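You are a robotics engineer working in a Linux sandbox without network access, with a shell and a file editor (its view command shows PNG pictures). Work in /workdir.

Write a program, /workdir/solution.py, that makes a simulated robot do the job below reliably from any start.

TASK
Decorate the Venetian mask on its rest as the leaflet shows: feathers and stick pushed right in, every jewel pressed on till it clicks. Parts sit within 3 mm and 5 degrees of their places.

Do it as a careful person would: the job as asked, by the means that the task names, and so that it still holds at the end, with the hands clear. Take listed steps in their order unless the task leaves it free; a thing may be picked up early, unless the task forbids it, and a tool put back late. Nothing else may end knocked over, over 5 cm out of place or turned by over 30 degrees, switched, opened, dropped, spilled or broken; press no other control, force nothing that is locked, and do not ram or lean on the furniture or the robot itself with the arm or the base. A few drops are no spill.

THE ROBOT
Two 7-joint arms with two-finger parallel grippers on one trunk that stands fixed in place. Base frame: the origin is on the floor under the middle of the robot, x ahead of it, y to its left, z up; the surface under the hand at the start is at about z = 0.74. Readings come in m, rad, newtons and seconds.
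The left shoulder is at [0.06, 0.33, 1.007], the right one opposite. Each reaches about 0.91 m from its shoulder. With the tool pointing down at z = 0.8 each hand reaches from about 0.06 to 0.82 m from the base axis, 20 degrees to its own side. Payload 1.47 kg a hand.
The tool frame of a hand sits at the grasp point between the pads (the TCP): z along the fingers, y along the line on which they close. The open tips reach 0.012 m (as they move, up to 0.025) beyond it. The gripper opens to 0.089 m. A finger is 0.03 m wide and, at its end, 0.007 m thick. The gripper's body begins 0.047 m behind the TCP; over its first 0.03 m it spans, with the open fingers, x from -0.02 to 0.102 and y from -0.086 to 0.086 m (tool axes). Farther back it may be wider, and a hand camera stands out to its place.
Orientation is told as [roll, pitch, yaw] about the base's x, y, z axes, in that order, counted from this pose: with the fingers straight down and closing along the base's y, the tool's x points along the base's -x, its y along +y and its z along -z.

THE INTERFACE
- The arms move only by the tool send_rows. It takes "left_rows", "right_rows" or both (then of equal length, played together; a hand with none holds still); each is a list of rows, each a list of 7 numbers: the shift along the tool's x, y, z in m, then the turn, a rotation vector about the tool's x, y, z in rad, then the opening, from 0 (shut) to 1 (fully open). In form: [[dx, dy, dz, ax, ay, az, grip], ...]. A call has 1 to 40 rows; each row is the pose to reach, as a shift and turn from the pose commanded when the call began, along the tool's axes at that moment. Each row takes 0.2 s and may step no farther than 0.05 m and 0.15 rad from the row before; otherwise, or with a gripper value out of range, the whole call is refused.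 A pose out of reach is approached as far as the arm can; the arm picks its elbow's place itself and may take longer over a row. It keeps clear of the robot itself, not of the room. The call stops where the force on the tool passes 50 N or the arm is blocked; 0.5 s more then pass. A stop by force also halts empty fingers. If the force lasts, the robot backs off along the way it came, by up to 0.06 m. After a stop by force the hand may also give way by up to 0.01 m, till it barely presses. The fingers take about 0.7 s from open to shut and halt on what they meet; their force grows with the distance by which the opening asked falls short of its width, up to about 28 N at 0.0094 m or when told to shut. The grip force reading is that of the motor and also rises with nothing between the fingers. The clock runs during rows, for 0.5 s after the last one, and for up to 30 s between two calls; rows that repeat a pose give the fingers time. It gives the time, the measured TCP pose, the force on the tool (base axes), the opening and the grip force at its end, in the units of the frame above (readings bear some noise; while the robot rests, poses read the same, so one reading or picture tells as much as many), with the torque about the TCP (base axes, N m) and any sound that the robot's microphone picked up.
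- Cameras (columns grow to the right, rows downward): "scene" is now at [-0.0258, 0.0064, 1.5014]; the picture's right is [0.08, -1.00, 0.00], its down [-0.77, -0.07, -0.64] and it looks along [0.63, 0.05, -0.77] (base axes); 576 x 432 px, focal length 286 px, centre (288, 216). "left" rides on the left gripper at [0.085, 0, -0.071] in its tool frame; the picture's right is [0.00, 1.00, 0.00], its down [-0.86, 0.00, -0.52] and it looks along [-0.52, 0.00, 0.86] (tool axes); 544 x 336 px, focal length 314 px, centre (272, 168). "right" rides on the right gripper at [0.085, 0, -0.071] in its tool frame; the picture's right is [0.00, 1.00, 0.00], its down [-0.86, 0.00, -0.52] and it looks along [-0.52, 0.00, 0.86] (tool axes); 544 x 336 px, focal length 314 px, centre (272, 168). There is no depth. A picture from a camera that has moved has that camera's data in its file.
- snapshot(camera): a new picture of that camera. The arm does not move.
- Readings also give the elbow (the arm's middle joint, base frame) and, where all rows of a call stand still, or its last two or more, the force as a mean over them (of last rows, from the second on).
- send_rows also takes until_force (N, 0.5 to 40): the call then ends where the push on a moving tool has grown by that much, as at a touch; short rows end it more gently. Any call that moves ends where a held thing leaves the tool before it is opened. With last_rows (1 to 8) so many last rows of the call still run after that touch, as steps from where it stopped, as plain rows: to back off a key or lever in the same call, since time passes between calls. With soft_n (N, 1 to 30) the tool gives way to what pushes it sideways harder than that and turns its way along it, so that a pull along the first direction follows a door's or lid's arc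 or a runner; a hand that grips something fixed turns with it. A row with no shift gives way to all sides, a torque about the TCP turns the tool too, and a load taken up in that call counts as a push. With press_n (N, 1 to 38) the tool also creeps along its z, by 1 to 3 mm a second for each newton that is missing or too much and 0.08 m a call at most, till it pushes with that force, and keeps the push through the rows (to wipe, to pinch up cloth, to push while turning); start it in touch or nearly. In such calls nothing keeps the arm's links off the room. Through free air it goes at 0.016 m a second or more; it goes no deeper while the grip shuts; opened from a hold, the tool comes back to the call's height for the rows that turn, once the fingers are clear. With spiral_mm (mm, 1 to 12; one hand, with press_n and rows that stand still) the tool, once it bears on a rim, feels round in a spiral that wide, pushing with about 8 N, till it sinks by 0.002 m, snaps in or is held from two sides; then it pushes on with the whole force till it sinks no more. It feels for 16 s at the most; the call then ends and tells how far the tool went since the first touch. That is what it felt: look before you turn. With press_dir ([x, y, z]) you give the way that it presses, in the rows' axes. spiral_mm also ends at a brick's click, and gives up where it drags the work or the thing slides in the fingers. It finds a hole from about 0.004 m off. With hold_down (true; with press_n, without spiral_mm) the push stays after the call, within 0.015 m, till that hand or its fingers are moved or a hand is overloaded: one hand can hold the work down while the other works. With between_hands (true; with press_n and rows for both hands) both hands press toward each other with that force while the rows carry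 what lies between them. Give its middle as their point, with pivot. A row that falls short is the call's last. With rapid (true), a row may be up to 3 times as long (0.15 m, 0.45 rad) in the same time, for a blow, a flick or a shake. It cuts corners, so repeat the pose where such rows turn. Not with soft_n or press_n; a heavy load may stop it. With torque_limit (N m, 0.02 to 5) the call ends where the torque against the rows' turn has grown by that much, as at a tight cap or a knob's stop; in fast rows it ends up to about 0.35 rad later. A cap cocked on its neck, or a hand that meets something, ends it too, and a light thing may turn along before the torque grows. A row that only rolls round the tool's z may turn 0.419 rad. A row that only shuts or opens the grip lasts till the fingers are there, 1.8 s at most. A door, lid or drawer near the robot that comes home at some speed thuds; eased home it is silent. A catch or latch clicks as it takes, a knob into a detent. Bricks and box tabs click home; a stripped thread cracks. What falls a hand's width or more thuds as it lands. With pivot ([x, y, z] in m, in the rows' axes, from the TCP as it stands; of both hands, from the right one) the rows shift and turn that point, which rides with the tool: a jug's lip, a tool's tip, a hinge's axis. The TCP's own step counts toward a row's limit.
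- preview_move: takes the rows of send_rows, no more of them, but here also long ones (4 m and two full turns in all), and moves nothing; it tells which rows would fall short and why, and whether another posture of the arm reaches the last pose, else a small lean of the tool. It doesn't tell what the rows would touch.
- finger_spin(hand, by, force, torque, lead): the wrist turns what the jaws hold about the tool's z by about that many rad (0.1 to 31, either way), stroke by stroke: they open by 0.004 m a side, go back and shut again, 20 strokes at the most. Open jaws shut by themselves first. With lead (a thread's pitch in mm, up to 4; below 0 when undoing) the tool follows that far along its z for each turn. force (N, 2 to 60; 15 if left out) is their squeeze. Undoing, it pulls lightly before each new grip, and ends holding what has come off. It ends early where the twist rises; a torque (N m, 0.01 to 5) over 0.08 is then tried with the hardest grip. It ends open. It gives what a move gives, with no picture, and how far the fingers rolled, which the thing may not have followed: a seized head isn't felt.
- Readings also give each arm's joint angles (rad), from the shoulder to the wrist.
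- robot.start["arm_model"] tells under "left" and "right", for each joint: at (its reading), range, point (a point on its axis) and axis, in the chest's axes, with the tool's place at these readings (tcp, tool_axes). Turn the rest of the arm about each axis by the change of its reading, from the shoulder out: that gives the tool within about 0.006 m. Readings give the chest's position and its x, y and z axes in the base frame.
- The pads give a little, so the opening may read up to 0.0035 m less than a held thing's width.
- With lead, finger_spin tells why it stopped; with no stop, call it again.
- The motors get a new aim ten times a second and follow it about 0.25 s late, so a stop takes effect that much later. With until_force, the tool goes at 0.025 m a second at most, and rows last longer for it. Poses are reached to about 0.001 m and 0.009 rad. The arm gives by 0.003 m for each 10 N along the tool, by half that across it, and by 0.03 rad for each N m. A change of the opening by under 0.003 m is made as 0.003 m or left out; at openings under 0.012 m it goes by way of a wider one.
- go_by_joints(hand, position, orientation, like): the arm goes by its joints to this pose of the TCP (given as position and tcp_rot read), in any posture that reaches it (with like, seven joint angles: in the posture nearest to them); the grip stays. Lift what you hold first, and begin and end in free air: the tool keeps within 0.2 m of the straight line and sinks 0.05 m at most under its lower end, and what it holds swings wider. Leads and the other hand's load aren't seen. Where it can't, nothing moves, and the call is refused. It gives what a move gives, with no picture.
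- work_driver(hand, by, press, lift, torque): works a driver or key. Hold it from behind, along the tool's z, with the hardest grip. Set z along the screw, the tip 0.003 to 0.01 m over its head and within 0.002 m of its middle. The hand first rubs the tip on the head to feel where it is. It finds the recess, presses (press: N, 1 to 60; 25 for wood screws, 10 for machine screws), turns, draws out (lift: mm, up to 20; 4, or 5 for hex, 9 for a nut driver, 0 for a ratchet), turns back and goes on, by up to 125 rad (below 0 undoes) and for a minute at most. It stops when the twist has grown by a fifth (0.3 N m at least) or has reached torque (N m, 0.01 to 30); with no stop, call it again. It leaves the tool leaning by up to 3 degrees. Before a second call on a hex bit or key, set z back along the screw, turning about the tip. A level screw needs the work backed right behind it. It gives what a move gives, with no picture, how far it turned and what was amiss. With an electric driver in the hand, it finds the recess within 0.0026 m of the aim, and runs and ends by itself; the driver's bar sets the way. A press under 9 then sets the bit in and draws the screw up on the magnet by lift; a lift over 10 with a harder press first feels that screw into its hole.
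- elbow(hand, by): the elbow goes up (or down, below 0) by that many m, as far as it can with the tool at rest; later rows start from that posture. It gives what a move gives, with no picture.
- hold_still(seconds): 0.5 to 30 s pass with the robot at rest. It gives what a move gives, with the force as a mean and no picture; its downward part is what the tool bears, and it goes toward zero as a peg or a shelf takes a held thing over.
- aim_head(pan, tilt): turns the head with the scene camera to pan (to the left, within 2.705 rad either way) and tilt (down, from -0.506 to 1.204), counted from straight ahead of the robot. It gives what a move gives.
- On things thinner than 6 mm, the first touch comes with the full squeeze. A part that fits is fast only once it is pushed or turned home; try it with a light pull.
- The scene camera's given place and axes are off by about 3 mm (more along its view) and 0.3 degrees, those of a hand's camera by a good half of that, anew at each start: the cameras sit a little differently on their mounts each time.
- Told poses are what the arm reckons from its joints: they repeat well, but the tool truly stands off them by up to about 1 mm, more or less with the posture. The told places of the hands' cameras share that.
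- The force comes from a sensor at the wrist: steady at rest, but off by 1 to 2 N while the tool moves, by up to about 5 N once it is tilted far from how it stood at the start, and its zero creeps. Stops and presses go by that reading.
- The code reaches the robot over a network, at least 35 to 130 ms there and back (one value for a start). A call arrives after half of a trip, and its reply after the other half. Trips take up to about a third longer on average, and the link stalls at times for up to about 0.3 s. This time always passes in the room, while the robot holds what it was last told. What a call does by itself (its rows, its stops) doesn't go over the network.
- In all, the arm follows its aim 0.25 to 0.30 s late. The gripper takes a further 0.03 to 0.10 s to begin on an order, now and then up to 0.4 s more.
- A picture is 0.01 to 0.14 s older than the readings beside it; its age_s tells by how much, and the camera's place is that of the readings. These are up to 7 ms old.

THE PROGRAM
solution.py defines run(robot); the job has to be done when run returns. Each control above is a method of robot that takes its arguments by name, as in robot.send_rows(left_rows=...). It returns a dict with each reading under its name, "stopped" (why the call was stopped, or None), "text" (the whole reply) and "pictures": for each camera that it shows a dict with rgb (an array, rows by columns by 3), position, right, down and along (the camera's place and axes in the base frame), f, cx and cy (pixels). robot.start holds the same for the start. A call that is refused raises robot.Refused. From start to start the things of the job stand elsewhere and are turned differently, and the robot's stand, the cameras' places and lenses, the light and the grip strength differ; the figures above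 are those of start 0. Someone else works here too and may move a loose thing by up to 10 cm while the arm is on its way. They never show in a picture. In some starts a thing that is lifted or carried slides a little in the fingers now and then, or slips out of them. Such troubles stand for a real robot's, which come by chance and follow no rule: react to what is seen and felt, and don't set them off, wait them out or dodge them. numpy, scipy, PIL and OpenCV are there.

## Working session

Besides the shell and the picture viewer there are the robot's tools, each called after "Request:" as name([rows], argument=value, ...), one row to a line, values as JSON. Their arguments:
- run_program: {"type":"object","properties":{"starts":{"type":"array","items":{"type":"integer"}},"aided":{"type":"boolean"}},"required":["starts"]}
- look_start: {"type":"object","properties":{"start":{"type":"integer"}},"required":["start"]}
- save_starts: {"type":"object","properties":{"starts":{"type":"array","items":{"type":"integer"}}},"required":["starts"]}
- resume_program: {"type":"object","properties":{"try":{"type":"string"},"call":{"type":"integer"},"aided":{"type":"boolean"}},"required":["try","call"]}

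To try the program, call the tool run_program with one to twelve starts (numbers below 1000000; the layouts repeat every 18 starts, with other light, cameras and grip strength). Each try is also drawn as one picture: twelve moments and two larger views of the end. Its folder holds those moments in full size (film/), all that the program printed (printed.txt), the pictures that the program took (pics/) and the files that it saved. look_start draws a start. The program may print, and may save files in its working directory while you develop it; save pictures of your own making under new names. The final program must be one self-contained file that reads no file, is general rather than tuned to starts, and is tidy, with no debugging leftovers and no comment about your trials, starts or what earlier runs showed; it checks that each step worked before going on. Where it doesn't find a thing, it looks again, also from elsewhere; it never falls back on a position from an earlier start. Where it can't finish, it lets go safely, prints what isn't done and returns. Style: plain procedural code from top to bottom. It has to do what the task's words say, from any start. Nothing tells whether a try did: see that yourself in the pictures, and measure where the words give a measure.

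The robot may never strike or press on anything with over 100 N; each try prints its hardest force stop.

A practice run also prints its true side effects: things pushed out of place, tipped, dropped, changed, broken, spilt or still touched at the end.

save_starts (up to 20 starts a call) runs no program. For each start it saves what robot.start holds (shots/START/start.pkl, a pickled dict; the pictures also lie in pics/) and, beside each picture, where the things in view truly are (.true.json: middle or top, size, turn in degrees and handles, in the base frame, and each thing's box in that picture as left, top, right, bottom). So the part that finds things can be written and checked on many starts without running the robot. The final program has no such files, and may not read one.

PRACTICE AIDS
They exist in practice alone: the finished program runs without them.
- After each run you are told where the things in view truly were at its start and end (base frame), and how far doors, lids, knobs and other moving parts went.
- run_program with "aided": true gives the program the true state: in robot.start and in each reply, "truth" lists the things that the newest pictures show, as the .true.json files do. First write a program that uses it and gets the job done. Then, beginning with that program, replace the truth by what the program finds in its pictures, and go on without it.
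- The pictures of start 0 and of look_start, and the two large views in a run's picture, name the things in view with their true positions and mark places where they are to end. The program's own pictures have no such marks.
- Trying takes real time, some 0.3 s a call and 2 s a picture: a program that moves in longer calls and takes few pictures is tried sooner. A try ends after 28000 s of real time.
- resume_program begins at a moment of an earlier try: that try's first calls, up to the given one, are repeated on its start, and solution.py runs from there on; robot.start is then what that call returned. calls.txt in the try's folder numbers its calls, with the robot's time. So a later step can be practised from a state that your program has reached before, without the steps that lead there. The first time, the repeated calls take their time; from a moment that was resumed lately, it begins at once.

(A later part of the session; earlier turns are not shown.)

```bash
cd /workdir/dev; cat p6_parts.py p8_run.py; cat mk.sh ed.py fin.py c86.py
```

```text
# ---------------------------------------------------------------- feathers, stick and flat parts

ROD_LEVELS = np.array([-12 * MM, BOARD_Z + 4 * MM, TABLE_Z + 4 * MM])
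NUDGES = np.array([(0, 0), (-1, 0), (1, 0), (0, -1), (0, 1), (-1, -1), (-2, 0), (2, 0), (0, -2),
                   (0, 2), (-1, 1)]) * 1.1 * MM


def grip_of(name):
    """The tool's pose in a part's frame, and the part's width there."""
    if name == 'stick':
        return tool((50 * MM, 0, -6.5 * MM), 0, 0, 8.5 * MM), 8.5 * MM
    if name in SOCKETS:
        return tool((42 * MM, 0, 0.7 * MM), 0, -15 * DEG, 8 * MM), 8 * MM
    x, y, heading, width = FLATS[name][4]
    depth = 7 if name == 'crown' else 5.5
    return tool(np.array([x, y, -depth]) * MM, heading * DEG, 0, width * MM), width * MM


def least_share(name):
    """How much of a part's outline has to fit; stripes and barbs break an outline up."""
    return 0.3 if name == 'stick' else 0.55 if name in SOCKETS else 0.75


def look_at_part(hand, name, T):
    """A part's pose from two close pictures, or None if it is not there. Most likely it lies
    level, but after a slip it may lean on something or lie on the mask."""
    shape, (grip, width) = SHAPES[name], grip_of(name)
    middle = middle_of(shape)[0]
    if name == 'petal' and T[:3, 0] @ state['mask'][:3, 0] < 0:
        # From afar its ends look alike, and a needless half turn winds the arm up.
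        T = T @ pose(middle, np.pi) @ pose(-middle)
    travel(hand, raised(T @ grip @ pose((0, 45 * MM, 0)), 60 * MM), WIDE)
    first, fits = picture(hand), []
    for lift, play in ((0, 1), (0, 6), (20 * MM, 6)):
        area = pose(onto(first, project(first, apply(T, middle)), T[2, 3] + lift), yaw_of(T))
        P = search(first, shape, area, (0.03, 0.03), 1.5 * MM, np.r_[-9:10:3, 171:190:3] * DEG)[1]
        loose = spread(3, 2 * play, play, 3) * [1, 1, 1, 0.01 if name in SOCKETS else 1, 1, 1]
        P, share = fit_outline([first], shape, P, loose, (8, 6, 4, 2))
        fits.append((share - 0.015 * play, loose, P))
    share, loose, T = max(fits, key=lambda fit: fit[0])
    if share < 0.75 * least_share(name):
        return None
    approach(hand, raised(T @ grip, 24 * MM), width + 36 * MM)
    second = picture(hand)
    T = fit_outline([first, second], shape, T, loose * [1, 1, 2.5, 3, 3, 1], (8, 4, 2, 2))[0]
    gaps = state['board'][2, 3] + ROD_LEVELS - apply(T, middle)[2]
    if name in SOCKETS and min(abs(gaps)) < 4 * MM and tilt_of(T) < 3.5 * DEG:
        T = pose((*T[:2, 3], state['board'][2, 3] + ROD_LEVELS[np.argmin(abs(gaps))]), yaw_of(T))
    T, share = fit_outline([second], shape, T, spread(1, 0.01, 0.01, 1), (4, 2))
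    return T if share > least_share(name) else None


def find_part(name):
    """Searches the work area for a part; gives the hand that is over it, and its pose."""
    shape = SHAPES[name]
    middle = middle_of(shape)[0]
    side = -1 if name in SOCKETS or name.startswith('right') else 1
    for view in overviews((-150 if name == 'stick' else 50, 300 * side)):
        area = pose(onto(view, view['middle'], state['board'][2, 3] - 13 * MM))
        score, T = search(view, shape, area, (0.18, 0.26), 2.5 * MM, np.arange(0, 360, 5) * DEG)
        loose = spread(4, 0.1 if name in SOCKETS else 4, 0.5, 4)
        T, share = fit_outline([view], shape, T, loose, (4, 3, 2))
        if score > 0.3 and share > least_share(name) * (0.5 if score > 0.65 else 1):
            also = apply(place_of(name), middle) if name in FLATS else T[:3, 3]
            hand = hand_for(apply(T, middle), also, reach=0)
            found = look_at_part(hand, name, T)
            for old in state['overviews'].values():
                cover_part(old, shape, T)
            if found is not None:
                return hand, found
    raise NotFound('it was not found')


def other_grips(name):
    """All the ways in which the pads meet a part at opposite points: a frame between them, with y
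    along the line on which they close, and the width."""
    edges = [edge for *_, edge, _ in SHAPES[name] if edge is not BALL]
    points = np.vstack([edge_points(edge, False)[0] for edge in edges])
    for heading in np.arange(0, 360, 180 if name in SOCKETS else 6) * DEG:
        along, across = (points @ pose(yaw=heading)[:2, :2]).T
        for x in np.arange(along.min(), along.max(), 5 * MM):
            xs, ys = (values[abs(along - x) < 15 * MM] for values in (along - x, across))
            sides, width = (ys.min(), ys.max()), np.ptp(ys)
            a, b = (xs[(abs(ys - y) < 0.7 * MM) & (abs(xs) < 11 * MM)] for y in sides)
            if 7 * MM < width < 78 * MM and abs(a[:, None] - b).min(initial=1) < 0.12 * width:
                yield pose(yaw=heading) @ pose((x, sum(sides) / 2, 0)), width


def footprint(G, width):
    """Points under the fingertips as they come down for a grip."""
    return apply(G, [(x * MM, side * (width / 2 + y * MM), tip_length(width))
                     for x in range(-15, 16, 3) for y in (5, 8, 11) for side in (1, -1)])


def failures_at(G):
    """How often a grip much like this one has failed."""
    return sum(norm((G - B)[:3, 3]) < 12 * MM and abs(G[:3, 1] @ B[:3, 1]) > 0.95
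               for B in state['bad grips'])


def free_grip(hand, name, T, goal):
    """The grip for which the fingers have the most room where a part lies, and the width there.
    The hand keeps clear of the leaflet and of its wrist's limit, also with the part at its goal."""
    middle = apply(T, middle_of(SHAPES[name])[0])
    room = room_on_board(overview(apply(inv(state['board']), middle) / MM + (-20, 0, 150), hand))

    def upright(frame, width):
        x, y, z = (T @ frame)[:3, 1]
        return (pose((T @ frame)[:3, 3], np.arctan2(-x, y), 0, np.arcsin(z))
                @ tool((0, 0, -5 * MM), 0, 0, width)), width

    def is_awkward(G):
        return (inv(state['board']) @ G @ MOUNT)[0, 3] > 140 * MM or wrist_room(hand, G) < 15 * DEG

    def cost(grip):
        G, width = grip
        crowding = ramp(room(footprint(G, width)[None]), 4 * MM, 0).mean()
        lopsided = 2 * abs(G[2, 1]) + 2 * norm(G[:2, 3] - middle[:2])
        awkward = is_awkward(G) or is_awkward(goal @ inv(T) @ G)
        return crowding + lopsided + awkward + failures_at(G)

    return min((upright(*grip) for grip in other_grips(name)), key=cost)


def bare_place(hand, name, T, fingers):
    """The place in front of the mask where a part and the fingers round it have the most room."""
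    room = room_on_board(overview((-100, 60 * SIDE[hand], 170), hand))
    middle = middle_of(SHAPES[name])[0]
    edge = np.vstack([rim(np.eye(4), layer[3])[::2] for layer in SHAPES[name]])
    inside = [middle + (edge[::2] - middle) * share for share in (0.25, 0.5, 0.75) if name in FLATS]
    points = np.vstack([edge, *inside, fingers, footprint(*grip_of(name))])
    places = [state['board'] @ pose((x * MM, y * MM, BOARD_Z + CARD), yaw * DEG) @ pose(-middle)
              for x in range(-160, -99, 10) for y in range(-160, 161, 10)
              for yaw in range(0, 360, 15)]
    crowding = ramp(room(np.array([apply(P, points) for P in places])), 12 * MM, 0).mean(1)
    turns = np.array([abs(wrap(yaw_of(P) - yaw_of(T))) for P in places])
    return places[np.argmin(crowding + 0.02 * turns)]


def set_aside(name, T):
    """Lays a part where it can be gripped in the usual way: where that has worked before, or else
    on the bare board."""
    home, middle = state['homes'].get(name, T), middle_of(SHAPES[name])[0]
    hand = hand_for(apply(T, middle), apply(home, middle), reach=0.62)
    G, width = free_grip(hand, name, T, home)
    place = bare_place(hand, name, T, footprint(inv(T) @ G, width)) if home is T else home
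    travel(hand, above(G), width + 8 * MM)
    down = place @ inv(T) @ lift_part(hand, G, width, 4 * MM, min(width, 6 * MM))
    travel(hand, raised(down, 20 * MM))
    feel(hand, raised(down, -4 * MM), step=2 * MM)
    release(hand, 4 * MM)
    state['homes'].pop(name, None)
    state['bad grips'].clear()


def lift_part(hand, G, width, room, squeeze):
    state['bad grips'].append(G)
    at = take(hand, G, width, room, squeeze)
    if feel(hand, raised(at, 10 * MM), force=5, step=4 * MM):
        release(hand, 3 * MM)
        raise Trouble('it is caught on something')
    state['bad grips'].pop()
    return at


def pick_part(hand, name, T):
    """Grips a part and lifts it a little; gives its pose in the tool's frame."""
    grip, width = grip_of(name)
    if tilt_of(T) > 8 * DEG or failures_at(T @ grip):
        set_aside(name, T)
        raise Trouble('it had to be laid straight first')
    squeeze = 8 * MM if name in SOCKETS else 5.5 * MM
    held = inv(lift_part(hand, T @ grip, width, 5 * MM, squeeze)) @ T
    held[1, 3] = inv(grip)[1, 3]
    if name in FLATS:
        state['homes'].setdefault(name, T)
    return held


def sight(hand, name, held):
    """Takes the held part's pose in the fingers, and the mask's, from one picture."""
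    view = picture(hand)
    if name in SOCKETS:
        play = np.array([MM, 0.3 * MM, MM, 0.01 * DEG, 2 * DEG, 0.2 * DEG])
    else:
        play = spread(2, 0.3, 1, 3)
    T, share = fit_outline([view], SHAPES[name], view['tool'] @ held, play, (12, 6, 3, 2))
    if name in FLATS and share < 0.5:
        raise Trouble('it has shifted in the fingers')
    cover_part(view, SHAPES[name], T)
    follow_mask(view)
    return inv(view['tool']) @ T


def check_part(hand, name):
    """Looks at a part on the mask; gives its pose, and its shift and turn from where it belongs."""
    shape = SHAPES[name]
    if arms[hand]['grip'] < 1:
        set_grip(hand, WIDE)
    view = picture(hand)
    in_sight = dict(view, clear=view['clear'].copy())
    if name in SOCKETS:
        cover_part(in_sight, state['work'], state['mask'])
    play = spread(3, 0.1, 0.5, 2) if name in SOCKETS else spread(2, 2, 2, 2)
    T, share = fit_outline([in_sight], shape, place_of(name), play, (12, 8, 4, 2, 2))
    if share < least_share(name):
        raise Trouble('it is not in its place')
    cover_part(view, shape, T)
    follow_mask(view)
    middle = pose(middle_of(shape)[0])
    return T, untwist(inv(place_of(name) @ middle) @ T @ middle)


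def depth_in(name, T):
    return -(inv(state['mask'] @ SOCKETS[name]) @ T)[0, 3]


def push_in(hand, name, T):
    """Grips a feather or the stick that is in its socket, and pushes till it meets the end."""
    if name == 'stick':
        grip, width = tool((75 * MM, 0, -5 * MM), 0, 0, 8.5 * MM), 8.5 * MM
    else:
        grip, width = tool((98 * MM, 0, -4 * MM), 0, -10 * DEG, 28.8 * MM), 28.8 * MM
    travel(hand, above(T @ grip), width + 16 * MM)
    at = take(hand, T @ grip, width, 8 * MM, 5 * MM)
    way = (DEPTH + 9 * MM - depth_in(name, T)) * (state['mask'] @ SOCKETS[name])[:3, 0]
    touched = feel(hand, shifted(at, -way), force=2.5, step=0.8 * MM)
    release(hand, 5 * MM)
    if not touched:
        raise Trouble('it was not felt to reach the end of its socket')


def insert_rod(name):
    """Pushes a feather or the stick right into its socket. A feather comes in with its far end
    raised, which would else brush the leaflet."""
    hand, T = find_part(name)
    if depth_in(name, T) > 2 * MM and norm((inv(place_of(name)) @ T)[1:3, 3]) < 6 * MM:
        return push_in(hand, name, T)
    held = pick_part(hand, name, T)
    rise = 0 if name == 'stick' else -7 * DEG

    def way_in(depth, nudge=(0, 0)):
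        tip = pose((-depth, nudge[1], nudge[0]), 0, rise * ramp(depth, 9 * MM, -3 * MM))
        return state['mask'] @ SOCKETS[name] @ tip @ inv(held)

    def reached():
        return depth_in(name, arms[hand]['at'] @ held)

    travel(hand, raised(way_in(-3 * MM), 15 * MM))
    for count, nudge in enumerate(NUDGES):
        seen = sight(hand, name, held)
        if count and norm((seen - held)[:3, 3]) > 2.2 * MM:
            held = seen
        approach(hand, way_in(-3 * MM, nudge))
        touched = feel(hand, way_in(9 * MM, nudge), way_in(DEPTH + 9 * MM, nudge), force=3)
        if touched and 6 * MM < reached() < DEPTH - 1.5 * MM:
            feel(hand, way_in(DEPTH + 12 * MM, nudge), force=6)
        if touched and reached() > DEPTH - 4 * MM:
            break
        move(hand, way_in(min(9 * MM, reached()), nudge), way_in(-4 * MM, nudge),
             raised(way_in(-3 * MM), 15 * MM), step=4 * MM, rest=1)
    else:
        raise Trouble('it does not go into its socket')
    release(hand, 5 * MM)
    if check_part(hand, name)[1][0] > 4 * MM:
        raise Trouble('it is not right in')


def lay_flat(name):
    """Lowers a flat part over its pegs."""
    hand, T = find_part(name)
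    held = pick_part(hand, name, T)
    travel(hand, raised(state['mask'], 24 * MM) @ inv(held))
    for nudge in NUDGES:
        seen = sight(hand, name, held)
        grip = pose((*nudge, 0)) @ inv(seen)
        hover, seat = raised(state['mask'], 21 * MM) @ grip, place_of(name) @ grip
        approach(hand, hover)
        feel(hand, seat, force=2)
        if arms[hand]['at'][2, 3] < seat[2, 3] + (7 if name == 'crown' else 5) * MM:
            break
        move(hand, raised(hover, 3 * MM), step=5 * MM, rest=1)
    else:
        raise Trouble('it does not go over its pegs')
    release(hand, 3 * MM)
    off = check_part(hand, name)[1]
    if norm(off[:3]) > 2.5 * MM or norm(off[3:]) > 2.6 * DEG:
        raise Trouble('it does not lie flat on the mask')
    colour, edge, _, layer, _ = FLATS[name]
    state['work'].append((colour, layer * CARD, CARD, edge, []))


def push_home(name):
    """Pushes a feather or the stick right in once more, since work on the mask may loosen them.
    The jaws shut on the socket's line, which also sets them straight."""
    G = place_of(name) @ tool((75 * MM, 0, 0), 0, -10 * DEG)
    hand = hand_for(G[:3, 3], reach=0)
    go_to_look(hand, above(G))
    out, aside = check_part(hand, name)[1][:2]
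    for _ in range(3):
        push_in(hand, name, place_of(name) @ pose((out, 0, 0)))
        out, aside = check_part(hand, name)[1][:2]
        if max(out, abs(aside)) < 1.4 * MM:
            break
    if max(out, abs(aside)) > 2.8 * MM:
        raise Trouble('it is not right in')


# ---------------------------------------------------------------- the job

STAGES = [('put in the', insert_rod, SOCKETS), ('lay on the', lay_flat, FLATS),
          ('set the jewel at the', set_jewel, JEWELS), ('push home the', push_home, SOCKETS)]


def persist(step, name):
    """Tries a step several times, letting go safely and looking anew after each failure; tells
    whether it worked."""
    state.update({'bad grips': [], 'searches': 0})
    for attempt in range(12):
        state['attempt'] = attempt
        try:
            let_go()
            if not state['mask known']:
                prepare()
            step(name)
            state['done'].append(name)
            return True
        except (Trouble, state['robot'].Refused) as trouble:
            print(f'{name}: {trouble}')
            hands = [arm['at'][:3, 3] for arm in arms.values()]
            state['ended at'] = min(hands, key=lambda at: at[2])
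            state['overviews'].clear()
            state['searches'] += isinstance(trouble, NotFound)
            if state['searches'] == 3:
                break
    return False


def run(robot):
    begin(robot)
    undone = []
    for words, step, names in STAGES:
        for _ in range(0 if undone else 2):  # A part may come free once the others are in place.
            names = [name for name in names if not persist(step, name)]
        undone += [f'{words} {name}' for name in names]
    with suppress(Trouble, robot.Refused):
        let_go()
        for hand in arms:
            park(hand)
    print('Not done: ' + '; '.join(undone) if undone else 'The mask is decorated.')
#!/bin/sh
# mk.sh [extra files]: builds solution.py with debugging; "mk.sh final" builds it without
cd /workdir/dev
if [ "$1" = final ]; then cat p[0-9]_*.py > ../solution.py; else cat p[0-9]_*.py dbg.py "$@" > ../solution.py; fi
python3 lint.py
import glob
def ed(*pairs):
    for a,b in zip(pairs[::2],pairs[1::2]):
        fs=[f for f in sorted(glob.glob('/workdir/dev/p[0-9]_*.py'))+['/workdir/dev/dbg.py'] if a in open(f).read()]
        if len(fs)!=1 or open(fs[0]).read().count(a)!=1: print('!!! NO UNIQUE MATCH',fs,a[:70]); continue
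        s=open(fs[0]).read(); open(fs[0],'w').write(s.replace(a,b))
def fn(src):
    """replaces whole top-level functions by name; unknown ones go in front of the next known one"""
    import re
    pend=''
    for part in re.split(r'\n\n\n(?=def )',src.strip('\n')):
        name=re.match(r'def (\w+)',part).group(1)
        for f in sorted(glob.glob('/workdir/dev/p[0-9]_*.py')):
            s=open(f).read(); m=re.search(r'^def %s\(.*?(?=\n\n\n|\n*\Z)'%name,s,re.S|re.M)
            if m: open(f,'w').write(s[:m.start()]+pend+part+s[m.end():]); pend=''; break
        else: pend+=part+'\n\n\n'
    if pend: print('!!! NOT PLACED',pend[:60])
def rm(*names):
    import re
    for name in names:
        for f in sorted(glob.glob('/workdir/dev/p[0-9]_*.py')):
            s=open(f).read(); open(f,'w').write(re.sub(r'^def %s\(.*?(\n\n\n|\Z)'%name,'',s,flags=re.S|re.M).rstrip('\n')+'\n')
# offline harness for final-build runs (told camera poses only): F=fload(run,start); FV(i)
from off import *
import off, json
PIC={}
def fload(run,s):
    D=f'/workdir/runs/{run}_start{s}'; PIC.clear()
    for f in sorted(glob.glob(D+'/pics/*.json')):
        n,c=os.path.basename(f)[:-5].split('_'); PIC[int(n)]=(c,f,json.load(open(f)))
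    load('025_start94'); state['mask']=state['board']=pose((*TRUE[s%18],.777)); state['safe z']=.835; state['attempt']=0
    state['done']=list(SOCKETS)+list(FLATS)
    state['work']=SHAPES['mask']+[(FLATS[f][0],FLATS[f][3]*CARD,CARD,FLATS[f][1],[]) for f in FLATS]
def camT(j):
    T=pose(j['position']); T[:3,:3]=Rotation.from_matrix(np.c_[j['right'],j['down'],j['along']]).as_matrix(); return T
def FV(n,opening=WIDE):
    c,f,j=PIC[n]; state['robot'].d={'pic':dict(j,rgb=cv2.imread(f[:-4]+'png')[...,::-1])}
    if c!='scene': arms[c].update(at=camT(j)@inv(MOUNT),opening=opening,mount=MOUNT)
    return picture(c)
def wb():
    for h in arms:
        n=min(k for k in PIC if k and PIC[k][0]==h); balance_white(FV(n),state['mask'])
def flist(a,b):
    o=[]
    for n in sorted(PIC):
        c,f,j=PIC[n]
        if a<=n<=b:
            T=inv(state['board'])@camT(j)@inv(MOUNT); o.append(f'{n}S' if c=='scene' else f"{n}{c[0]}({T[0,3]*1e3:.0f},{T[1,3]*1e3:.0f},{T[2,3]*1e3:.0f})")
    print(' '.join(o))
def fshow(ns,cols=3,gain=1.25):
    ims=[]
    for n in ns:
        n=max(k for k in PIC if k<=n); im=np.clip(FV(n)['rgb']*gain,0,255).astype(np.uint8)[:336,:544].copy(); cv2.putText(im,str(n),(5,15),0,.5,(255,255,0)); ims.append(im)
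    sheet(ims,cols)
from fin import *
import off
# mask pose over the rod stage of a final run, with the right camera calibrated offline
def track(run,s,upto,show=True):
    fload(run,s); state['done']=[]; state['work']=list(SHAPES['mask'])
    ns=[n for n in sorted(PIC) if PIC[n][0]=='right' and n>0]; balance_white(FV(ns[0]),state['mask'])
    vs=[FV(n) for n in ns[1:6]]; M,sh=fit_outline(vs,state['work'],state['mask'],spread(5,2,.1,2),(12,8,4,2,2),spread(3,3,.3,.3))
    fix=inv(vs[0]['tool']@MOUNT)@vs[0]['at']; out=[]; P=M
    for n in ns[6:]:
        if n>upto: break
        v=FV(n); p=apply(inv(M),v['tool'][:3,3])*1e3
        if abs(p[1])>150: continue
        v['at']=v['at']@fix; v['clear']=FV(n,WIDE if p[2]>50 else .008)['clear']
        if p[2]>80: P,sh=fit_outline([v],state['work'],P,spread(6,4,4,2),(16,8,4,2,2)); out.append((n,p,six(inv(M)@P),sh)); continue
        Q,sh=fit_outline([v],state['work'],M,spread(6,.01,.01,1),(24,16,8,4,2,2)); out.append((n,p,six(inv(M)@Q),sh))
    if show:
        for n,p,e,sh in out: print(n,p.round(),e.round(1),round(sh,2))
    return out
if __name__=='__main__':
    track('045',318,200); print(); track('045',308,150)
```

```bash
cd /workdir/dev; cat p7_jewels.py; grep -n "DEPTH =" p*.py; grep -n -A8 "def place_of" p*.py; cat dbg.py
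```

```text
# ---------------------------------------------------------------- jewels

RIGHTING_HEADING = 95 * DEG
RIGHTING_LEAN = -25 * DEG


def loose_jewels(view, on_mask=False):
    """Spots in a picture that may be loose jewels, either beside the mask or on it."""
    level = state['board'][2, 3] + JEWEL_MIDDLE + (CARD if on_mask else (BOARD_Z + TABLE_Z) / 2)
    area = pose(onto(view, view['middle'], level), yaw_of(state['board']))
    size = view['at'][2, 3] - level
    work = [np.float32(project(view, edge)) for edge in outlines()[1:]]
    spots = []
    for point, amounts in spot_jewels(view, area, (0.6 * size, 1.1 * size)):
        pixel = project(view, point)
        point = onto(view, pixel, floor_under(point) + JEWEL_MIDDLE)
        x, y, z = apply(inv(state['board']), point)
        if on_mask:
            loose = z > 0 and all(norm(point - other) > 11 * MM for other in jewels_on_pegs())
        else:
            loose = all(cv2.pointPolygonTest(edge, pixel, True) < -2 for edge in work)
        if loose and -0.24 < x < 0.19 and abs(y) < 0.46:
            spots.append((point, amounts))
    return spots


def promise(amounts, colour):
    """How much a spot looks like the wanted jewel. One that shows no stone may be any of them."""
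    stone = max(amounts[c] for c in STONES)
    if stone < 0.06:
        return (amounts['gold'] + amounts['pearl']) if colour == 'pearl' else amounts['gold'] / 20
    return stone if colour != 'pearl' and amounts[colour] > stone / 2 else 0


def jewel_picture(hand, point):
    """A picture in which the mask counts as hiding a jewel that lies lower."""
    view = picture(hand)
    for T, edge in surfaces()[1:]:
        if T[2, 3] > point[2] + 12 * MM:
            cover(view, rim(T, edge), False)
    return view


def viewpoints(hand, point):
    """Two poses from which a hand sees a point from either side. They are turned round it where
    the arm would not reach them, and after failed attempts."""
    wanted = np.pi + 0.7 * np.sin(2 * (state['attempt'] // 2))

    def pair(heading):
        return [above(pose(point, heading) @ tool(np.array([45, 80 * side, 50]) * MM, 0))
                for side in (1, -1)]

    def cost(heading):
        far = np.array([from_shoulder(hand, T[:3, 3])[0] for T in pair(heading)])
        return abs(heading - wanted) + 100 * norm(far - np.clip(far, NEAREST, REACH))

    heading = min(wanted + np.arange(-90, 91, 10) * DEG, key=cost)
    return sorted(pair(heading), key=lambda T: norm((T - arms[hand]['at'])[:3, 3]))


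def look_at_jewel(hand, point):
    """Pictures a jewel from two sides; gives its colour, its pose and the pictures."""
    views = []
    for T in viewpoints(hand, point):
        go_to_look(hand, T)
        views.append(jewel_picture(hand, point))
    near = [spot for spot, _ in spot_jewels(views[0], pose(point), (15 * MM, 15 * MM))
            if norm(spot - point) < 25 * MM]
    levels = state['board'][2, 3] + JEWEL_MIDDLE + np.array([BOARD_Z, TABLE_Z])
    for guess in sorted(near, key=lambda spot: norm(spot - point))[:1] + [point]:
        for level in (point[2], *levels[abs(levels - point[2]) > 3 * MM]):
            colour, J = make_out_jewel(views, onto(views[0], project(views[0], guess), level))
            if colour and all(norm(J[:3, 3] - other) > 9 * MM for other in jewels_on_pegs()):
                return colour, J, views
    return None, J, views


def obstacles(views, J):
    """Points that the fingers have to keep clear of: edges, pegs and other jewels."""
    others = jewels_on_pegs() + [spot for view in views for spot, amounts in loose_jewels(view)
                                 if max(amounts[c] for c in (*STONES, 'gold')) > 0.03]
    tops = ([(other + UP * 6 * MM, 8 * MM) for other in others]
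            + [(apply(state['mask'], top), 2.5 * MM) for top in PEGS.values()])
    rings = [np.insert(circle(top[:2], radius), 2, top[2], axis=1) for top, radius in tops
             if norm((top - J[:3, 3])[:2]) > radius + 3 * MM]
    return np.vstack(outlines() + rings)


def jewel_grip(J, colour, heading, ahead, lean):
    """The tool's pose that has a jewel's collar so far ahead of the middle of the pads, and the
    lowest corner of the fingers just over the floor."""
    collar = apply(J, (0, 0, -2.5 * MM))
    height = collar[2] - floor_under(J[:3, 3]) - MM
    depth = (height + ahead * np.sin(lean) - 15 * MM * abs(np.sin(lean))) / np.cos(lean)
    return pose(collar, heading, lean) @ tool((-ahead, 0, -depth), 0, 0, jewel_width(colour))


def take_jewel(hand, colour, J, views, choices, lean=0.0):
    """Grips a jewel in the best of the (heading, ahead, cost) choices for which the fingers have
    room, but not as in a grip that has just failed; gives its pose in the tool's frame."""
    width, points = jewel_width(colour), obstacles(views, J)
    heights = points[:, 2] - floor_under(J[:3, 3])
    around, overhead = points[heights > 2 * MM], points[heights > 22 * MM]

    def room(G, points):
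        x, y, z = apply(inv(G), points).T
        over_tips = (tip_length(width) - z) / MM
        finger = np.interp(over_tips, (6.5, 8, 26, 30), (7.5, 13.5, 13.5, 22)) * MM
        return np.maximum(abs(x) - 15 * MM, abs(y) - width / 2 - 3.5 * MM - finger).min(initial=1)

    def worth(choice):
        heading, ahead, cost = choice
        G = jewel_grip(J, colour, heading, ahead, lean)
        failures = sum(np.cos(heading - h) > 0.9 and abs(ahead) <= abs(a)
                       for h, a in state['bad grips'])
        awkward = wrist_room(hand, G) < 20 * DEG
        return 2 * min(room(G, around), 3 * MM) - cost - MM * awkward - 5 * MM * failures

    margin = (1 - 1.5 * state['searches']) * MM
    choices = [c for c in choices if room(jewel_grip(J, colour, *c[:2], lean), overhead) > margin]
    if not choices:
        raise NotFound('a jewel lies under an edge of the mask')
    heading, ahead, _ = max(choices, key=worth)
    travel(hand, raised(jewel_grip(J, colour, heading, ahead, lean), 24 * MM), width + 24 * MM)
    tipped = is_tipped(J)
    views = views + [jewel_picture(hand, J[:3, 3])]
    J, share = refine_jewel(views, colour, J, (2, 2, 10 * tipped, 10 * tipped))
    state['bad grips'].append((heading, ahead))
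    if share < 0.2:
        raise Trouble('the jewel has been moved')
    G = raised(jewel_grip(J, colour, heading, ahead, lean), -2.5 * MM)
    held = inv(take(hand, G, width, 3.5 * MM, width, (1 if tipped else 2) * MM)) @ J
    held[1, 3] = 0
    state['bad grips'].pop()
    away = [way for way in (J[:3, 3] - overhead) * [1, 1, 0] if norm(way) < width / 2 + 3 * MM]
    if away:  # Lifted here, it could catch on an edge.
        move(hand, shifted(arms[hand]['aim'], unit(sum(away)) * 10 * MM), step=3 * MM)
    return held


def free_spot(hand):
    """A place on the board in front of the mask with room to lean the hand."""
    room_at = room_on_board(overview((-110, 90, 130), hand))
    places = np.array([[(x * MM, y * MM, BOARD_Z)
                        for x in range(-155, -119, 5) for y in range(-20, 260, 5)]])
    room = room_at(apply(state['board'], places + (0, 8 * MM, 0)))
    best = np.argmax(np.minimum(room, 32 * MM) - 0.02 * norm(places - (-0.145, 0.05, 0), axis=2))
    return state['board'] @ pose(places[0, best], RIGHTING_HEADING)


def base_heading(J):
    """The heading from a tipped jewel's stone to its base. Any will do if its axis is upright."""
    if np.sin(tilt_of(J)) < 0.3:
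        return yaw_of(state['board']) + RIGHTING_HEADING
    return np.arctan2(-J[1, 2], -J[0, 2])


def shift_jewel(hand, colour, J, views):
    """Sets a jewel down on a free spot, turned for righting; gives its new place."""
    spot, heading = free_spot(hand), base_heading(J)
    askew = 0.2 + 3.5 * np.sin(tilt_of(J))
    choices = [(heading + turn, ahead * MM, (askew * abs(np.sin(turn)) + 0.015 * ahead ** 2) * MM)
               for turn in np.arange(0, 360, 15) * DEG
               for ahead in (-14.5, -12, -9, -6, 0, 6, 9, 12, 14.5)]
    held = take_jewel(hand, colour, J, views, choices)
    J = arms[hand]['at'] @ held
    down = spot @ inv(pose((*J[:2, 3], floor_under(J[:3, 3])), base_heading(J))) @ arms[hand]['at']
    travel(hand, raised(down, 6 * MM))
    feel(hand, raised(down, -4 * MM))
    release(hand, 4 * MM)
    return spot[:3, 3] + UP * JEWEL_MIDDLE


def turn_jewel(hand, colour, J, views):
    """Rolls a tipped jewel a quarter turn by leaning the hand, so that it settles on its base."""
    heading = base_heading(J)
    held = take_jewel(hand, colour, J, views, [(heading, -6 * MM, 0)], RIGHTING_LEAN)
    at = arms[hand]['aim']
    collar = apply(at @ held, (0, 0, -2.5 * MM))
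    way = [raised(pose(collar, heading, turn * DEG) @ inv(pose(collar, heading)) @ at, 19 * MM)
           for turn in range(0, 91, 6)]
    move(hand, *way, step=12 * MM, rest=2)
    feel(hand, raised(way[-1], -12 * MM), step=MM)
    release(hand, 4 * MM, raised(way[-1], 10 * MM), above(way[4]))


def stand_up(hand, colour, J, views):
    """Stands a tipped jewel on its base with the left hand; gives its colour, pose and pictures."""
    heading = yaw_of(state['board']) + RIGHTING_HEADING
    for _ in range(4):
        colour, J, views = look_at_jewel('left', shift_jewel(hand, colour, J, views))
        hand = 'left'
        if colour and is_tipped(J) and np.cos(base_heading(J) - heading) > 0.9:
            turn_jewel(hand, colour, J, views)
            colour, J, views = look_at_jewel(hand, J[:3, 3])
        if not colour:
            raise Trouble('a jewel is not where it was set down')
        if not is_tipped(J):
            return colour, J, views
    raise Trouble('a jewel does not stay upright')


def find_jewel(peg):
    """Searches the work area for a peg's jewel, standing up tipped ones that may be it; gives the
    hand over it, its pose and the pictures."""
    colour, tried = JEWELS[peg][0], []
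    for view in overviews((-160, 180)):
        strays = loose_jewels(view, True) if state['attempt'] else []
        spots = sorted(loose_jewels(view), key=lambda spot: -promise(spot[1], colour))
        for point, amounts in strays + spots:
            if promise(amounts, colour) < 0.01 or any(norm(point - old) < 12 * MM for old in tried):
                continue
            hand = hand_for(point, apply(state['mask'], PEGS[peg]))
            if not is_handy(hand, point):
                hand = hand_for(point, reach=0)
            seen, J, views = look_at_jewel(hand, point)
            to_be_righted = seen is not None and is_tipped(J)
            if seen in (colour, None) or to_be_righted:
                forget(point, 11 * MM)
            if to_be_righted:
                hand, (seen, J, views) = 'left', stand_up(hand, seen, J, views)
            if seen == colour:
                return hand, J, views
            tried.append(point)
    raise NotFound('its jewel was not found')


def pick_jewel(peg):
    """Grips a peg's jewel with a hand that reaches the peg, at that edge of the pads which keeps
    them off its neighbours; gives the hand, and the jewel's place in the tool's frame."""
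    colour = JEWELS[peg][0]
    hand, J, views = find_jewel(peg)
    if hand != hand_for(apply(state['mask'], PEGS[peg])):
        point = J[:3, 3]
        if not is_handy(OTHER[hand], point):
            point = shift_jewel(hand, colour, J, views)
        hand = OTHER[hand]
        seen, J, views = look_at_jewel(hand, point)
        if seen != colour or is_tipped(J):
            raise Trouble('the jewel is not where it was seen')
    side = 1 if peg == 'upper middle' and 'lower middle' in state['done'] else -1
    choices = [(np.pi + turn, side * off * MM, abs(turn) * 0.3 * MM + (off - 7) * 0.4 * MM)
               for turn in np.arange(-180, 180, 15) * DEG for off in (7, 10, 12)]
    return hand, take_jewel(hand, colour, J, views, choices)[:3, 3]


def sweep_under_frill():
    """Wipes along the mask's rest with one fingertip, which brings out a jewel that has rolled
    under the left frill."""
    def beside(bearing, ahead=0):
        middle = state['mask'] @ pose((-10 * MM, 61 * MM, BOARD_Z + 5 * MM), bearing * DEG)
        corner = middle @ pose((58 * MM, ahead * MM, 0), 90 * DEG, 0, 47 * DEG)
        return corner @ tool((-15 * MM, WIDE / 2, 0), 0, 0, WIDE)

    way = [beside(115, -25), *map(beside, range(115, 171, 5)), beside(170, 20)]
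    hover = way[0] @ pose((0, 0, -90 * MM))
    hand = 'right' if is_handy('right', hover[:3, 3]) else 'left'
    travel(hand, hover, WIDE)
    approach(hand, raised(way[0], 4 * MM))
    feel(hand, raised(way[0], -5 * MM), step=MM)
    lift = (arms[hand]['at'] - way[0])[2, 3] + 1.8 * MM
    feel(hand, raised(way[0], lift))
    feel(hand, *[raised(T, lift) for T in way[1:]], force=5, step=3 * MM)
    out = arms[hand]['aim'] @ pose((0, 0, -45 * MM))
    move(hand, out, raised(out, 50 * MM), step=8 * MM)


def press(hand, force):
    """Presses straight down. The arm gives outward under such a load, so the command leans toward
    the shoulder."""
    start = arms[hand]['aim']
    way = -UP - 0.42 * pose(yaw=from_shoulder(hand, start[:3, 3])[1])[:3, 0]
    if not feel(hand, shifted(start, way * force * 1.1 * MM), force=force, step=1.5 * MM):
        move(hand, arms[hand]['at'], step=5 * MM)


def bring_jewel(peg):
    """Puts a jewel on its peg, and presses as hard as the grip bears."""
    hand, held = pick_jewel(peg)

    def on_peg(height, nudge=(0, 0)):
        top = state['mask'] @ pose(PEGS[peg], JEWELS[peg][1] * DEG)
        return top @ pose((*nudge, JEWEL_MIDDLE + height)) @ DOWN @ pose(-held)

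    travel(hand, on_peg(16 * MM))
    state['clicked'] = False
    for nudge in NUDGES:
        follow_mask(picture(hand))
        approach(hand, on_peg(3 * MM, nudge))
        feel(hand, on_peg(-8 * MM, nudge), force=3, step=MM)
        if arms[hand]['at'][2, 3] < on_peg(-1.5 * MM)[2, 3]:
            break
        move(hand, on_peg(16 * MM), step=6 * MM, rest=1)
    else:
        raise Trouble('the jewel does not find its peg')
    state['on peg'], arms[hand]['taken'] = peg, None
    press(hand, 28)
    release(hand, 2.5 * MM)


def set_jewel(peg):
    """Presses a jewel onto its peg till it clicks, if need be with the shut fingertips."""
    colour, heading = JEWELS[peg]
    try:
        if state['on peg'] != peg:
            bring_jewel(peg)
    except NotFound:
        with suppress(Trouble):
            sweep_under_frill()
        raise
    top = state['mask'] @ tool(PEGS[peg] + UP * jewel_rings(colour)[1][-1, 0], heading * DEG)
    hand = hand_for(top[:3, 3])
    for _ in range(3):
        if state['clicked']:
            return
        travel(hand, raised(top, 10 * MM), 0)
        touched = feel(hand, raised(top, -5 * MM))
        if not touched or not -2 * MM < (arms[hand]['at'] - top)[2, 3] < 5 * MM:
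            state['on peg'] = None
            raise Trouble('the jewel is not on its peg')
        press(hand, 39)
        height = (arms[hand]['at'] - top)[2, 3]
        move(hand, above(arms[hand]['aim']), step=8 * MM)
    if not state['clicked'] and height > MM:
        raise Trouble('the jewel did not click')
p4_jewelvision.py:5:DEPTH = 23 * MM
p4_jewelvision.py:10:def place_of(name):
p4_jewelvision.py-11-    if name in SOCKETS:
p4_jewelvision.py-12-        sag = STICK_SAG if name == 'stick' else FEATHER_SAG
p4_jewelvision.py-13-        return state['mask'] @ SOCKETS[name] @ sag @ pose((-DEPTH, 0, 0))
p4_jewelvision.py-14-    return raised(state['mask'], CARD * FLATS[name][3])
p4_jewelvision.py-15-
p4_jewelvision.py-16-
p4_jewelvision.py-17-def surfaces():
p4_jewelvision.py-18-    """The board, the mask and the flat parts on it: the frame of each top, and its outline."""

import pickle as _pk, time as _time, traceback as _tb
np.set_printoptions(precision=1, suppress=True, linewidth=200)
_log = {'f': None, 'calls': 0, 'meta': {}, 'depth': 0, 'name': '', 'truth': [], 'M0': None}
def log(*a):
    if _log['f'] is None: _log['f'] = open('log.txt', 'w')
    _log['f'].write(f"[{_log['calls']}] " + ' '.join(str(x) for x in a) + '\n'); _log['f'].flush()
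def _six(T): return np.r_[T[:3, 3] * 1e3, Rotation.from_matrix(T[:3, :3]).as_euler('xyz') / DEG]
def _s(v): return '(' + ' '.join(f'{x:.1f}' for x in v) + ')'
def _rel(T): return _s(_six(inv(state['board']) @ T if 'board' in state else T))
def _tell(*names):
    for t in _log['truth']:
        if 'yaw' in t and any(n in t['name'] for n in names) and 'board' in state:
            log('      truth', t['name'], _s((t['centre'] - state['board'][:3, 3]) * 1e3), t['yaw'], t['tilt'])
class Spy:
    def __init__(s, r): s._r = r; s.start = r.start; s.Refused = r.Refused
    def __getattr__(s, n):
        f = getattr(s._r, n)
        def g(**k):
            _log['calls'] += 1
            r = f(**k)
            if n == 'send_rows':
                h = 'left' if 'left_rows' in k else 'right'
                extra = [l[:150] for l in r['text'].split('\n') if not l.startswith(('left', 'right', 'chest', 'head', 't:', 'stopped in row'))]
                st = r['stopped'] or ''
                if extra or st or k.get('until_force', 5) != 5:
                    log('    mv', h[0], k.get('until_force', ''), _s((r[h + '_position'] + arms[h]['offset'] - state['board'][:3, 3]) * 1e3) if 'board' in state else '', 'F', _s(r[h + '_contact_force']), 'w', round(r[h + '_opening'] * 1e3, 1), 'T' if 'as much as was asked' in st else st[:140], *extra)
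            if n == 'go_by_joints': log('    JOINTS', k['hand'], _s(arms[k['hand']]['joints']), _s(r[k['hand'] + '_joint angles']), r['stopped'], 'dt', round(r['t'] - state['reply']['t'], 1))
            if n == 'snapshot':
                if 'heard' in r['text']: log('HEARD in snapshot', r['text'])
                c = k['camera']; _log['truth'] = r.get('truth', [])
                d = {a: b for a, b in state['reply'].items() if a.startswith(('left_', 'right_'))}
                d.update(pic={a: b for a, b in r['pictures'][c].items() if a != 'rgb'}, cam=c, gains=state['gains'][c].copy(), mount=arms[c]['mount'] if c in arms else None,
                         truth=_log['truth'], name=_log['name'], where=[f.name for f in _tb.extract_stack()[:-2] if f.name != 'w'][-1], **{a: state.get(a) for a in ('mask', 'board')}, done=list(state['done']), offsets={h: arms[h]['offset'] for h in arms})
                _log['meta'][_log['calls']] = d; cv2.imwrite(f"v{_log['calls']:03d}.png", np.uint8(r['pictures'][c]['rgb'])[..., ::-1])
            return r
        return g
def _trace(name, show):
    f = globals()[name]
    def w(*a, **k):
        r = f(*a, **k); show(r, *a, **k); return r
    globals()[name] = w
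def _nm(shape): return next((n for n, s in SHAPES.items() if s is shape), 'work')
def _key(): n = _log['name']; return JEWELS[n][0] + (' s' if JEWELS[n][0] == 'pearl' else ' j') if n in JEWELS else n.replace(' brow', ' yellow').replace(' frill', ' pink')
def _near(J):
    L = [t for t in _log['truth'] if 'jewel' in t['name'] or 'stud' in t['name']]
    if not L: return ''
    t = min(L, key=lambda t: norm(t['centre'] - J[:3, 3])); return f"err {_s((J[:3, 3] - t['centre']) * 1e3)} {t['name'][:5]} T{t['tilt']}"
_trace('search', lambda r, v, sh, *a: log('  search', _nm(sh), f'{r[0]:.2f}', _rel(r[1])))
_trace('fit_outline', lambda r, v, sh, *a: log('  fit', _nm(sh), len(v), f'{r[1]:.2f}', _rel(r[0])))
_trace('refine_jewel', lambda r, v, c, T, *a: log('  jewel', c, len(v), f'{r[1]:.2f}', _s(apply(inv(state['board']), r[0][:3, 3]) * 1e3), 'moved', _s((r[0] - T)[:3, 3] * 1e3), 'tilt', round(tilt_of(r[0]) / DEG), 'az', round(np.arctan2(r[0][1, 2], r[0][0, 2]) / DEG), _near(r[0])))
_trace('take', lambda r, h, G, w, *a: log('  take', h, _rel(r @ DOWN), 'off', _s((r - G)[:3, 3] * 1e3), 'w', round(w * 1e3, 1), round(arms[h]['opening'] * 1e3, 1), state['reply'][h + '_grasp_force']))
_trace('sight', lambda r, h, n, held: (log('  SIGHT', n, _s(_six(inv(held) @ r))), _tell(_key(), 'card mask')))
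_trace('check_part', lambda r, h, n: (log('  CHECK', n, _s(np.r_[r[1][:3] * 1e3, r[1][3:] / DEG])), _tell(_key(), 'card mask')))
_trace('calibrate', lambda r, h: log('  CAL', h, _s(_six(state['mask'])), _s(_six(inv(MOUNT) @ arms[h]['mount']))))
_persist = persist
def persist(step, name):
    _log['name'] = name; log('STEP', name, 't', state['reply'].get('t'), 'cpu', round(_time.process_time()))
    if step is push_home and name == 'purple feather':
        picture('scene'); log('BEFORE PUSH'); _tell('feather', 'stick', 'card mask', 'board')
    _log['meta'][name + '2' * (step is push_home)] = _pk.dumps((_log['calls'], {k: v for k, v in state.items() if k not in ('robot', 'overviews', 'reply')}, arms))
    if state['reply'].get('t', 0) > _log.get('limit', 2200) and step is not push_home: return True
    ok = True if state['done'].count(name) > (step is push_home) else _persist(step, name)
    if not ok: print('FAILED', name)
    return ok or (step in (set_jewel, lay_flat) and 'dropped' in _log)
_print = print
def print(*a): log('PRINT', *a); _print(*[str(x)[:90] for x in a])
_run = run
def run(robot):
    try:
        _run(Spy(robot))
        if 'truth' in robot.start:
            _log['name'] = 'end'; picture('scene'); _tell('feather', 'stick', 'card mask')
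    except Exception:
        log(_tb.format_exc()); raise
    finally:
        _pk.dump(_log['meta'], open('meta.pk', 'wb'))
```

```bash
cd /workdir/runs; ls | tail -50; ls 045_start318; sed -n 60,130p 045_start318/calls.txt | cut -c1-260; head -30 045_start318/printed.txt
```

```text
036_start231
036_start233
037_start227
038_start227
039_start208
039_start219
039_start227
039_start237
039_start245
039_start263
040_start271
040_start272
040_start273
040_start277
040_start280
040_start281
040_start282
040_start283
040_start284
040_start285
040_start286
040_start287
041_start280
042_start288
042_start289
042_start291
042_start292
042_start293
042_start294
042_start296
042_start297
042_start298
042_start299
042_start303
042_start316
043_start293
044_start293
045_start306
045_start307
045_start308
045_start311
045_start313
045_start318
045_start319
045_start320
045_start322
045_start323
045_start329
045_start334
046_start318
calls.txt
film
film.png
pics
printed.txt
solution.py
60 121.9 s send_rows
61 122.0 s snapshot
62 123.3 s send_rows
63 126.2 s send_rows
64 127.4 s send_rows
65 128.6 s send_rows
66 130.1 s send_rows
67 134.1 s send_rows
68 136.1 s send_rows
69 136.2 s snapshot
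70 137.8 s send_rows
71 141.4 s send_rows
72 143.3 s send_rows
73 145.9 s send_rows
74 146.0 s snapshot
75 147.7 s send_rows
76 151.8 s send_rows
77 155.2 s send_rows
78 156.4 s send_rows
79 158.5 s send_rows
80 160.1 s send_rows
81 160.2 s snapshot
82 164.4 s send_rows
83 164.6 s snapshot
84 168.0 s send_rows
85 168.1 s snapshot
86 169.4 s send_rows
87 172.2 s send_rows
88 173.4 s send_rows
89 174.7 s send_rows
90 176.1 s send_rows
91 179.2 s send_rows
92 181.2 s send_rows
93 181.3 s snapshot
94 183.0 s send_rows
95 188.4 s send_rows
96 189.7 s send_rows
97 191.7 s send_rows
98 193.3 s send_rows
99 193.4 s snapshot
100 196.7 s send_rows
101 196.8 s snapshot
102 200.3 s send_rows
103 200.3 s snapshot
104 201.6 s send_rows
105 204.3 s send_rows
106 205.5 s send_rows
107 206.7 s send_rows
108 208.2 s send_rows
109 211.0 s send_rows
110 213.4 s send_rows
111 213.5 s snapshot
112 215.3 s send_rows
113 218.6 s send_rows
114 220.2 s send_rows
115 222.8 s send_rows
116 222.9 s snapshot
117 224.4 s send_rows
118 227.3 s send_rows
119 233.4 s send_rows
120 234.7 s send_rows
121 236.9 s send_rows
122 240.1 s send_rows
123 241.2 s aim_head
124 241.3 s snapshot
125 247.0 s send_rows
126 247.1 s snapshot
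127 252.1 s send_rows
128 253.1 s aim_head
129 253.2 s snapshot
130 258.3 s send_rows
stick: the mask is not where it was
stick: the mask is not where it was
stick: the mask is not where it was
stick: it does not go into its socket
stick: it does not go into its socket
stick: it does not go into its socket
stick: it slipped out of the fingers
stick: it does not go into its socket
stick: it does not go into its socket
stick: it does not go into its socket
stick: it does not go into its socket
stick: it does not go into its socket
crown: it does not go over its pegs
crown: it does not go over its pegs
crown: it does not go over its pegs
crown: it does not go over its pegs
crown: it does not go over its pegs
crown: it does not go over its pegs
crown: it does not go over its pegs
crown: it does not lie flat on the mask
crown: it does not lie flat on the mask
crown: it has shifted in the fingers
crown: it has shifted in the fingers
crown: it has shifted in the fingers
left brow: the mask is not where it was
left brow: the mask is not where it was
left brow: the mask is not where it was
left brow: the mask is not where it was
left brow: the mask is not where it was
left brow: the mask is not where it was
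```

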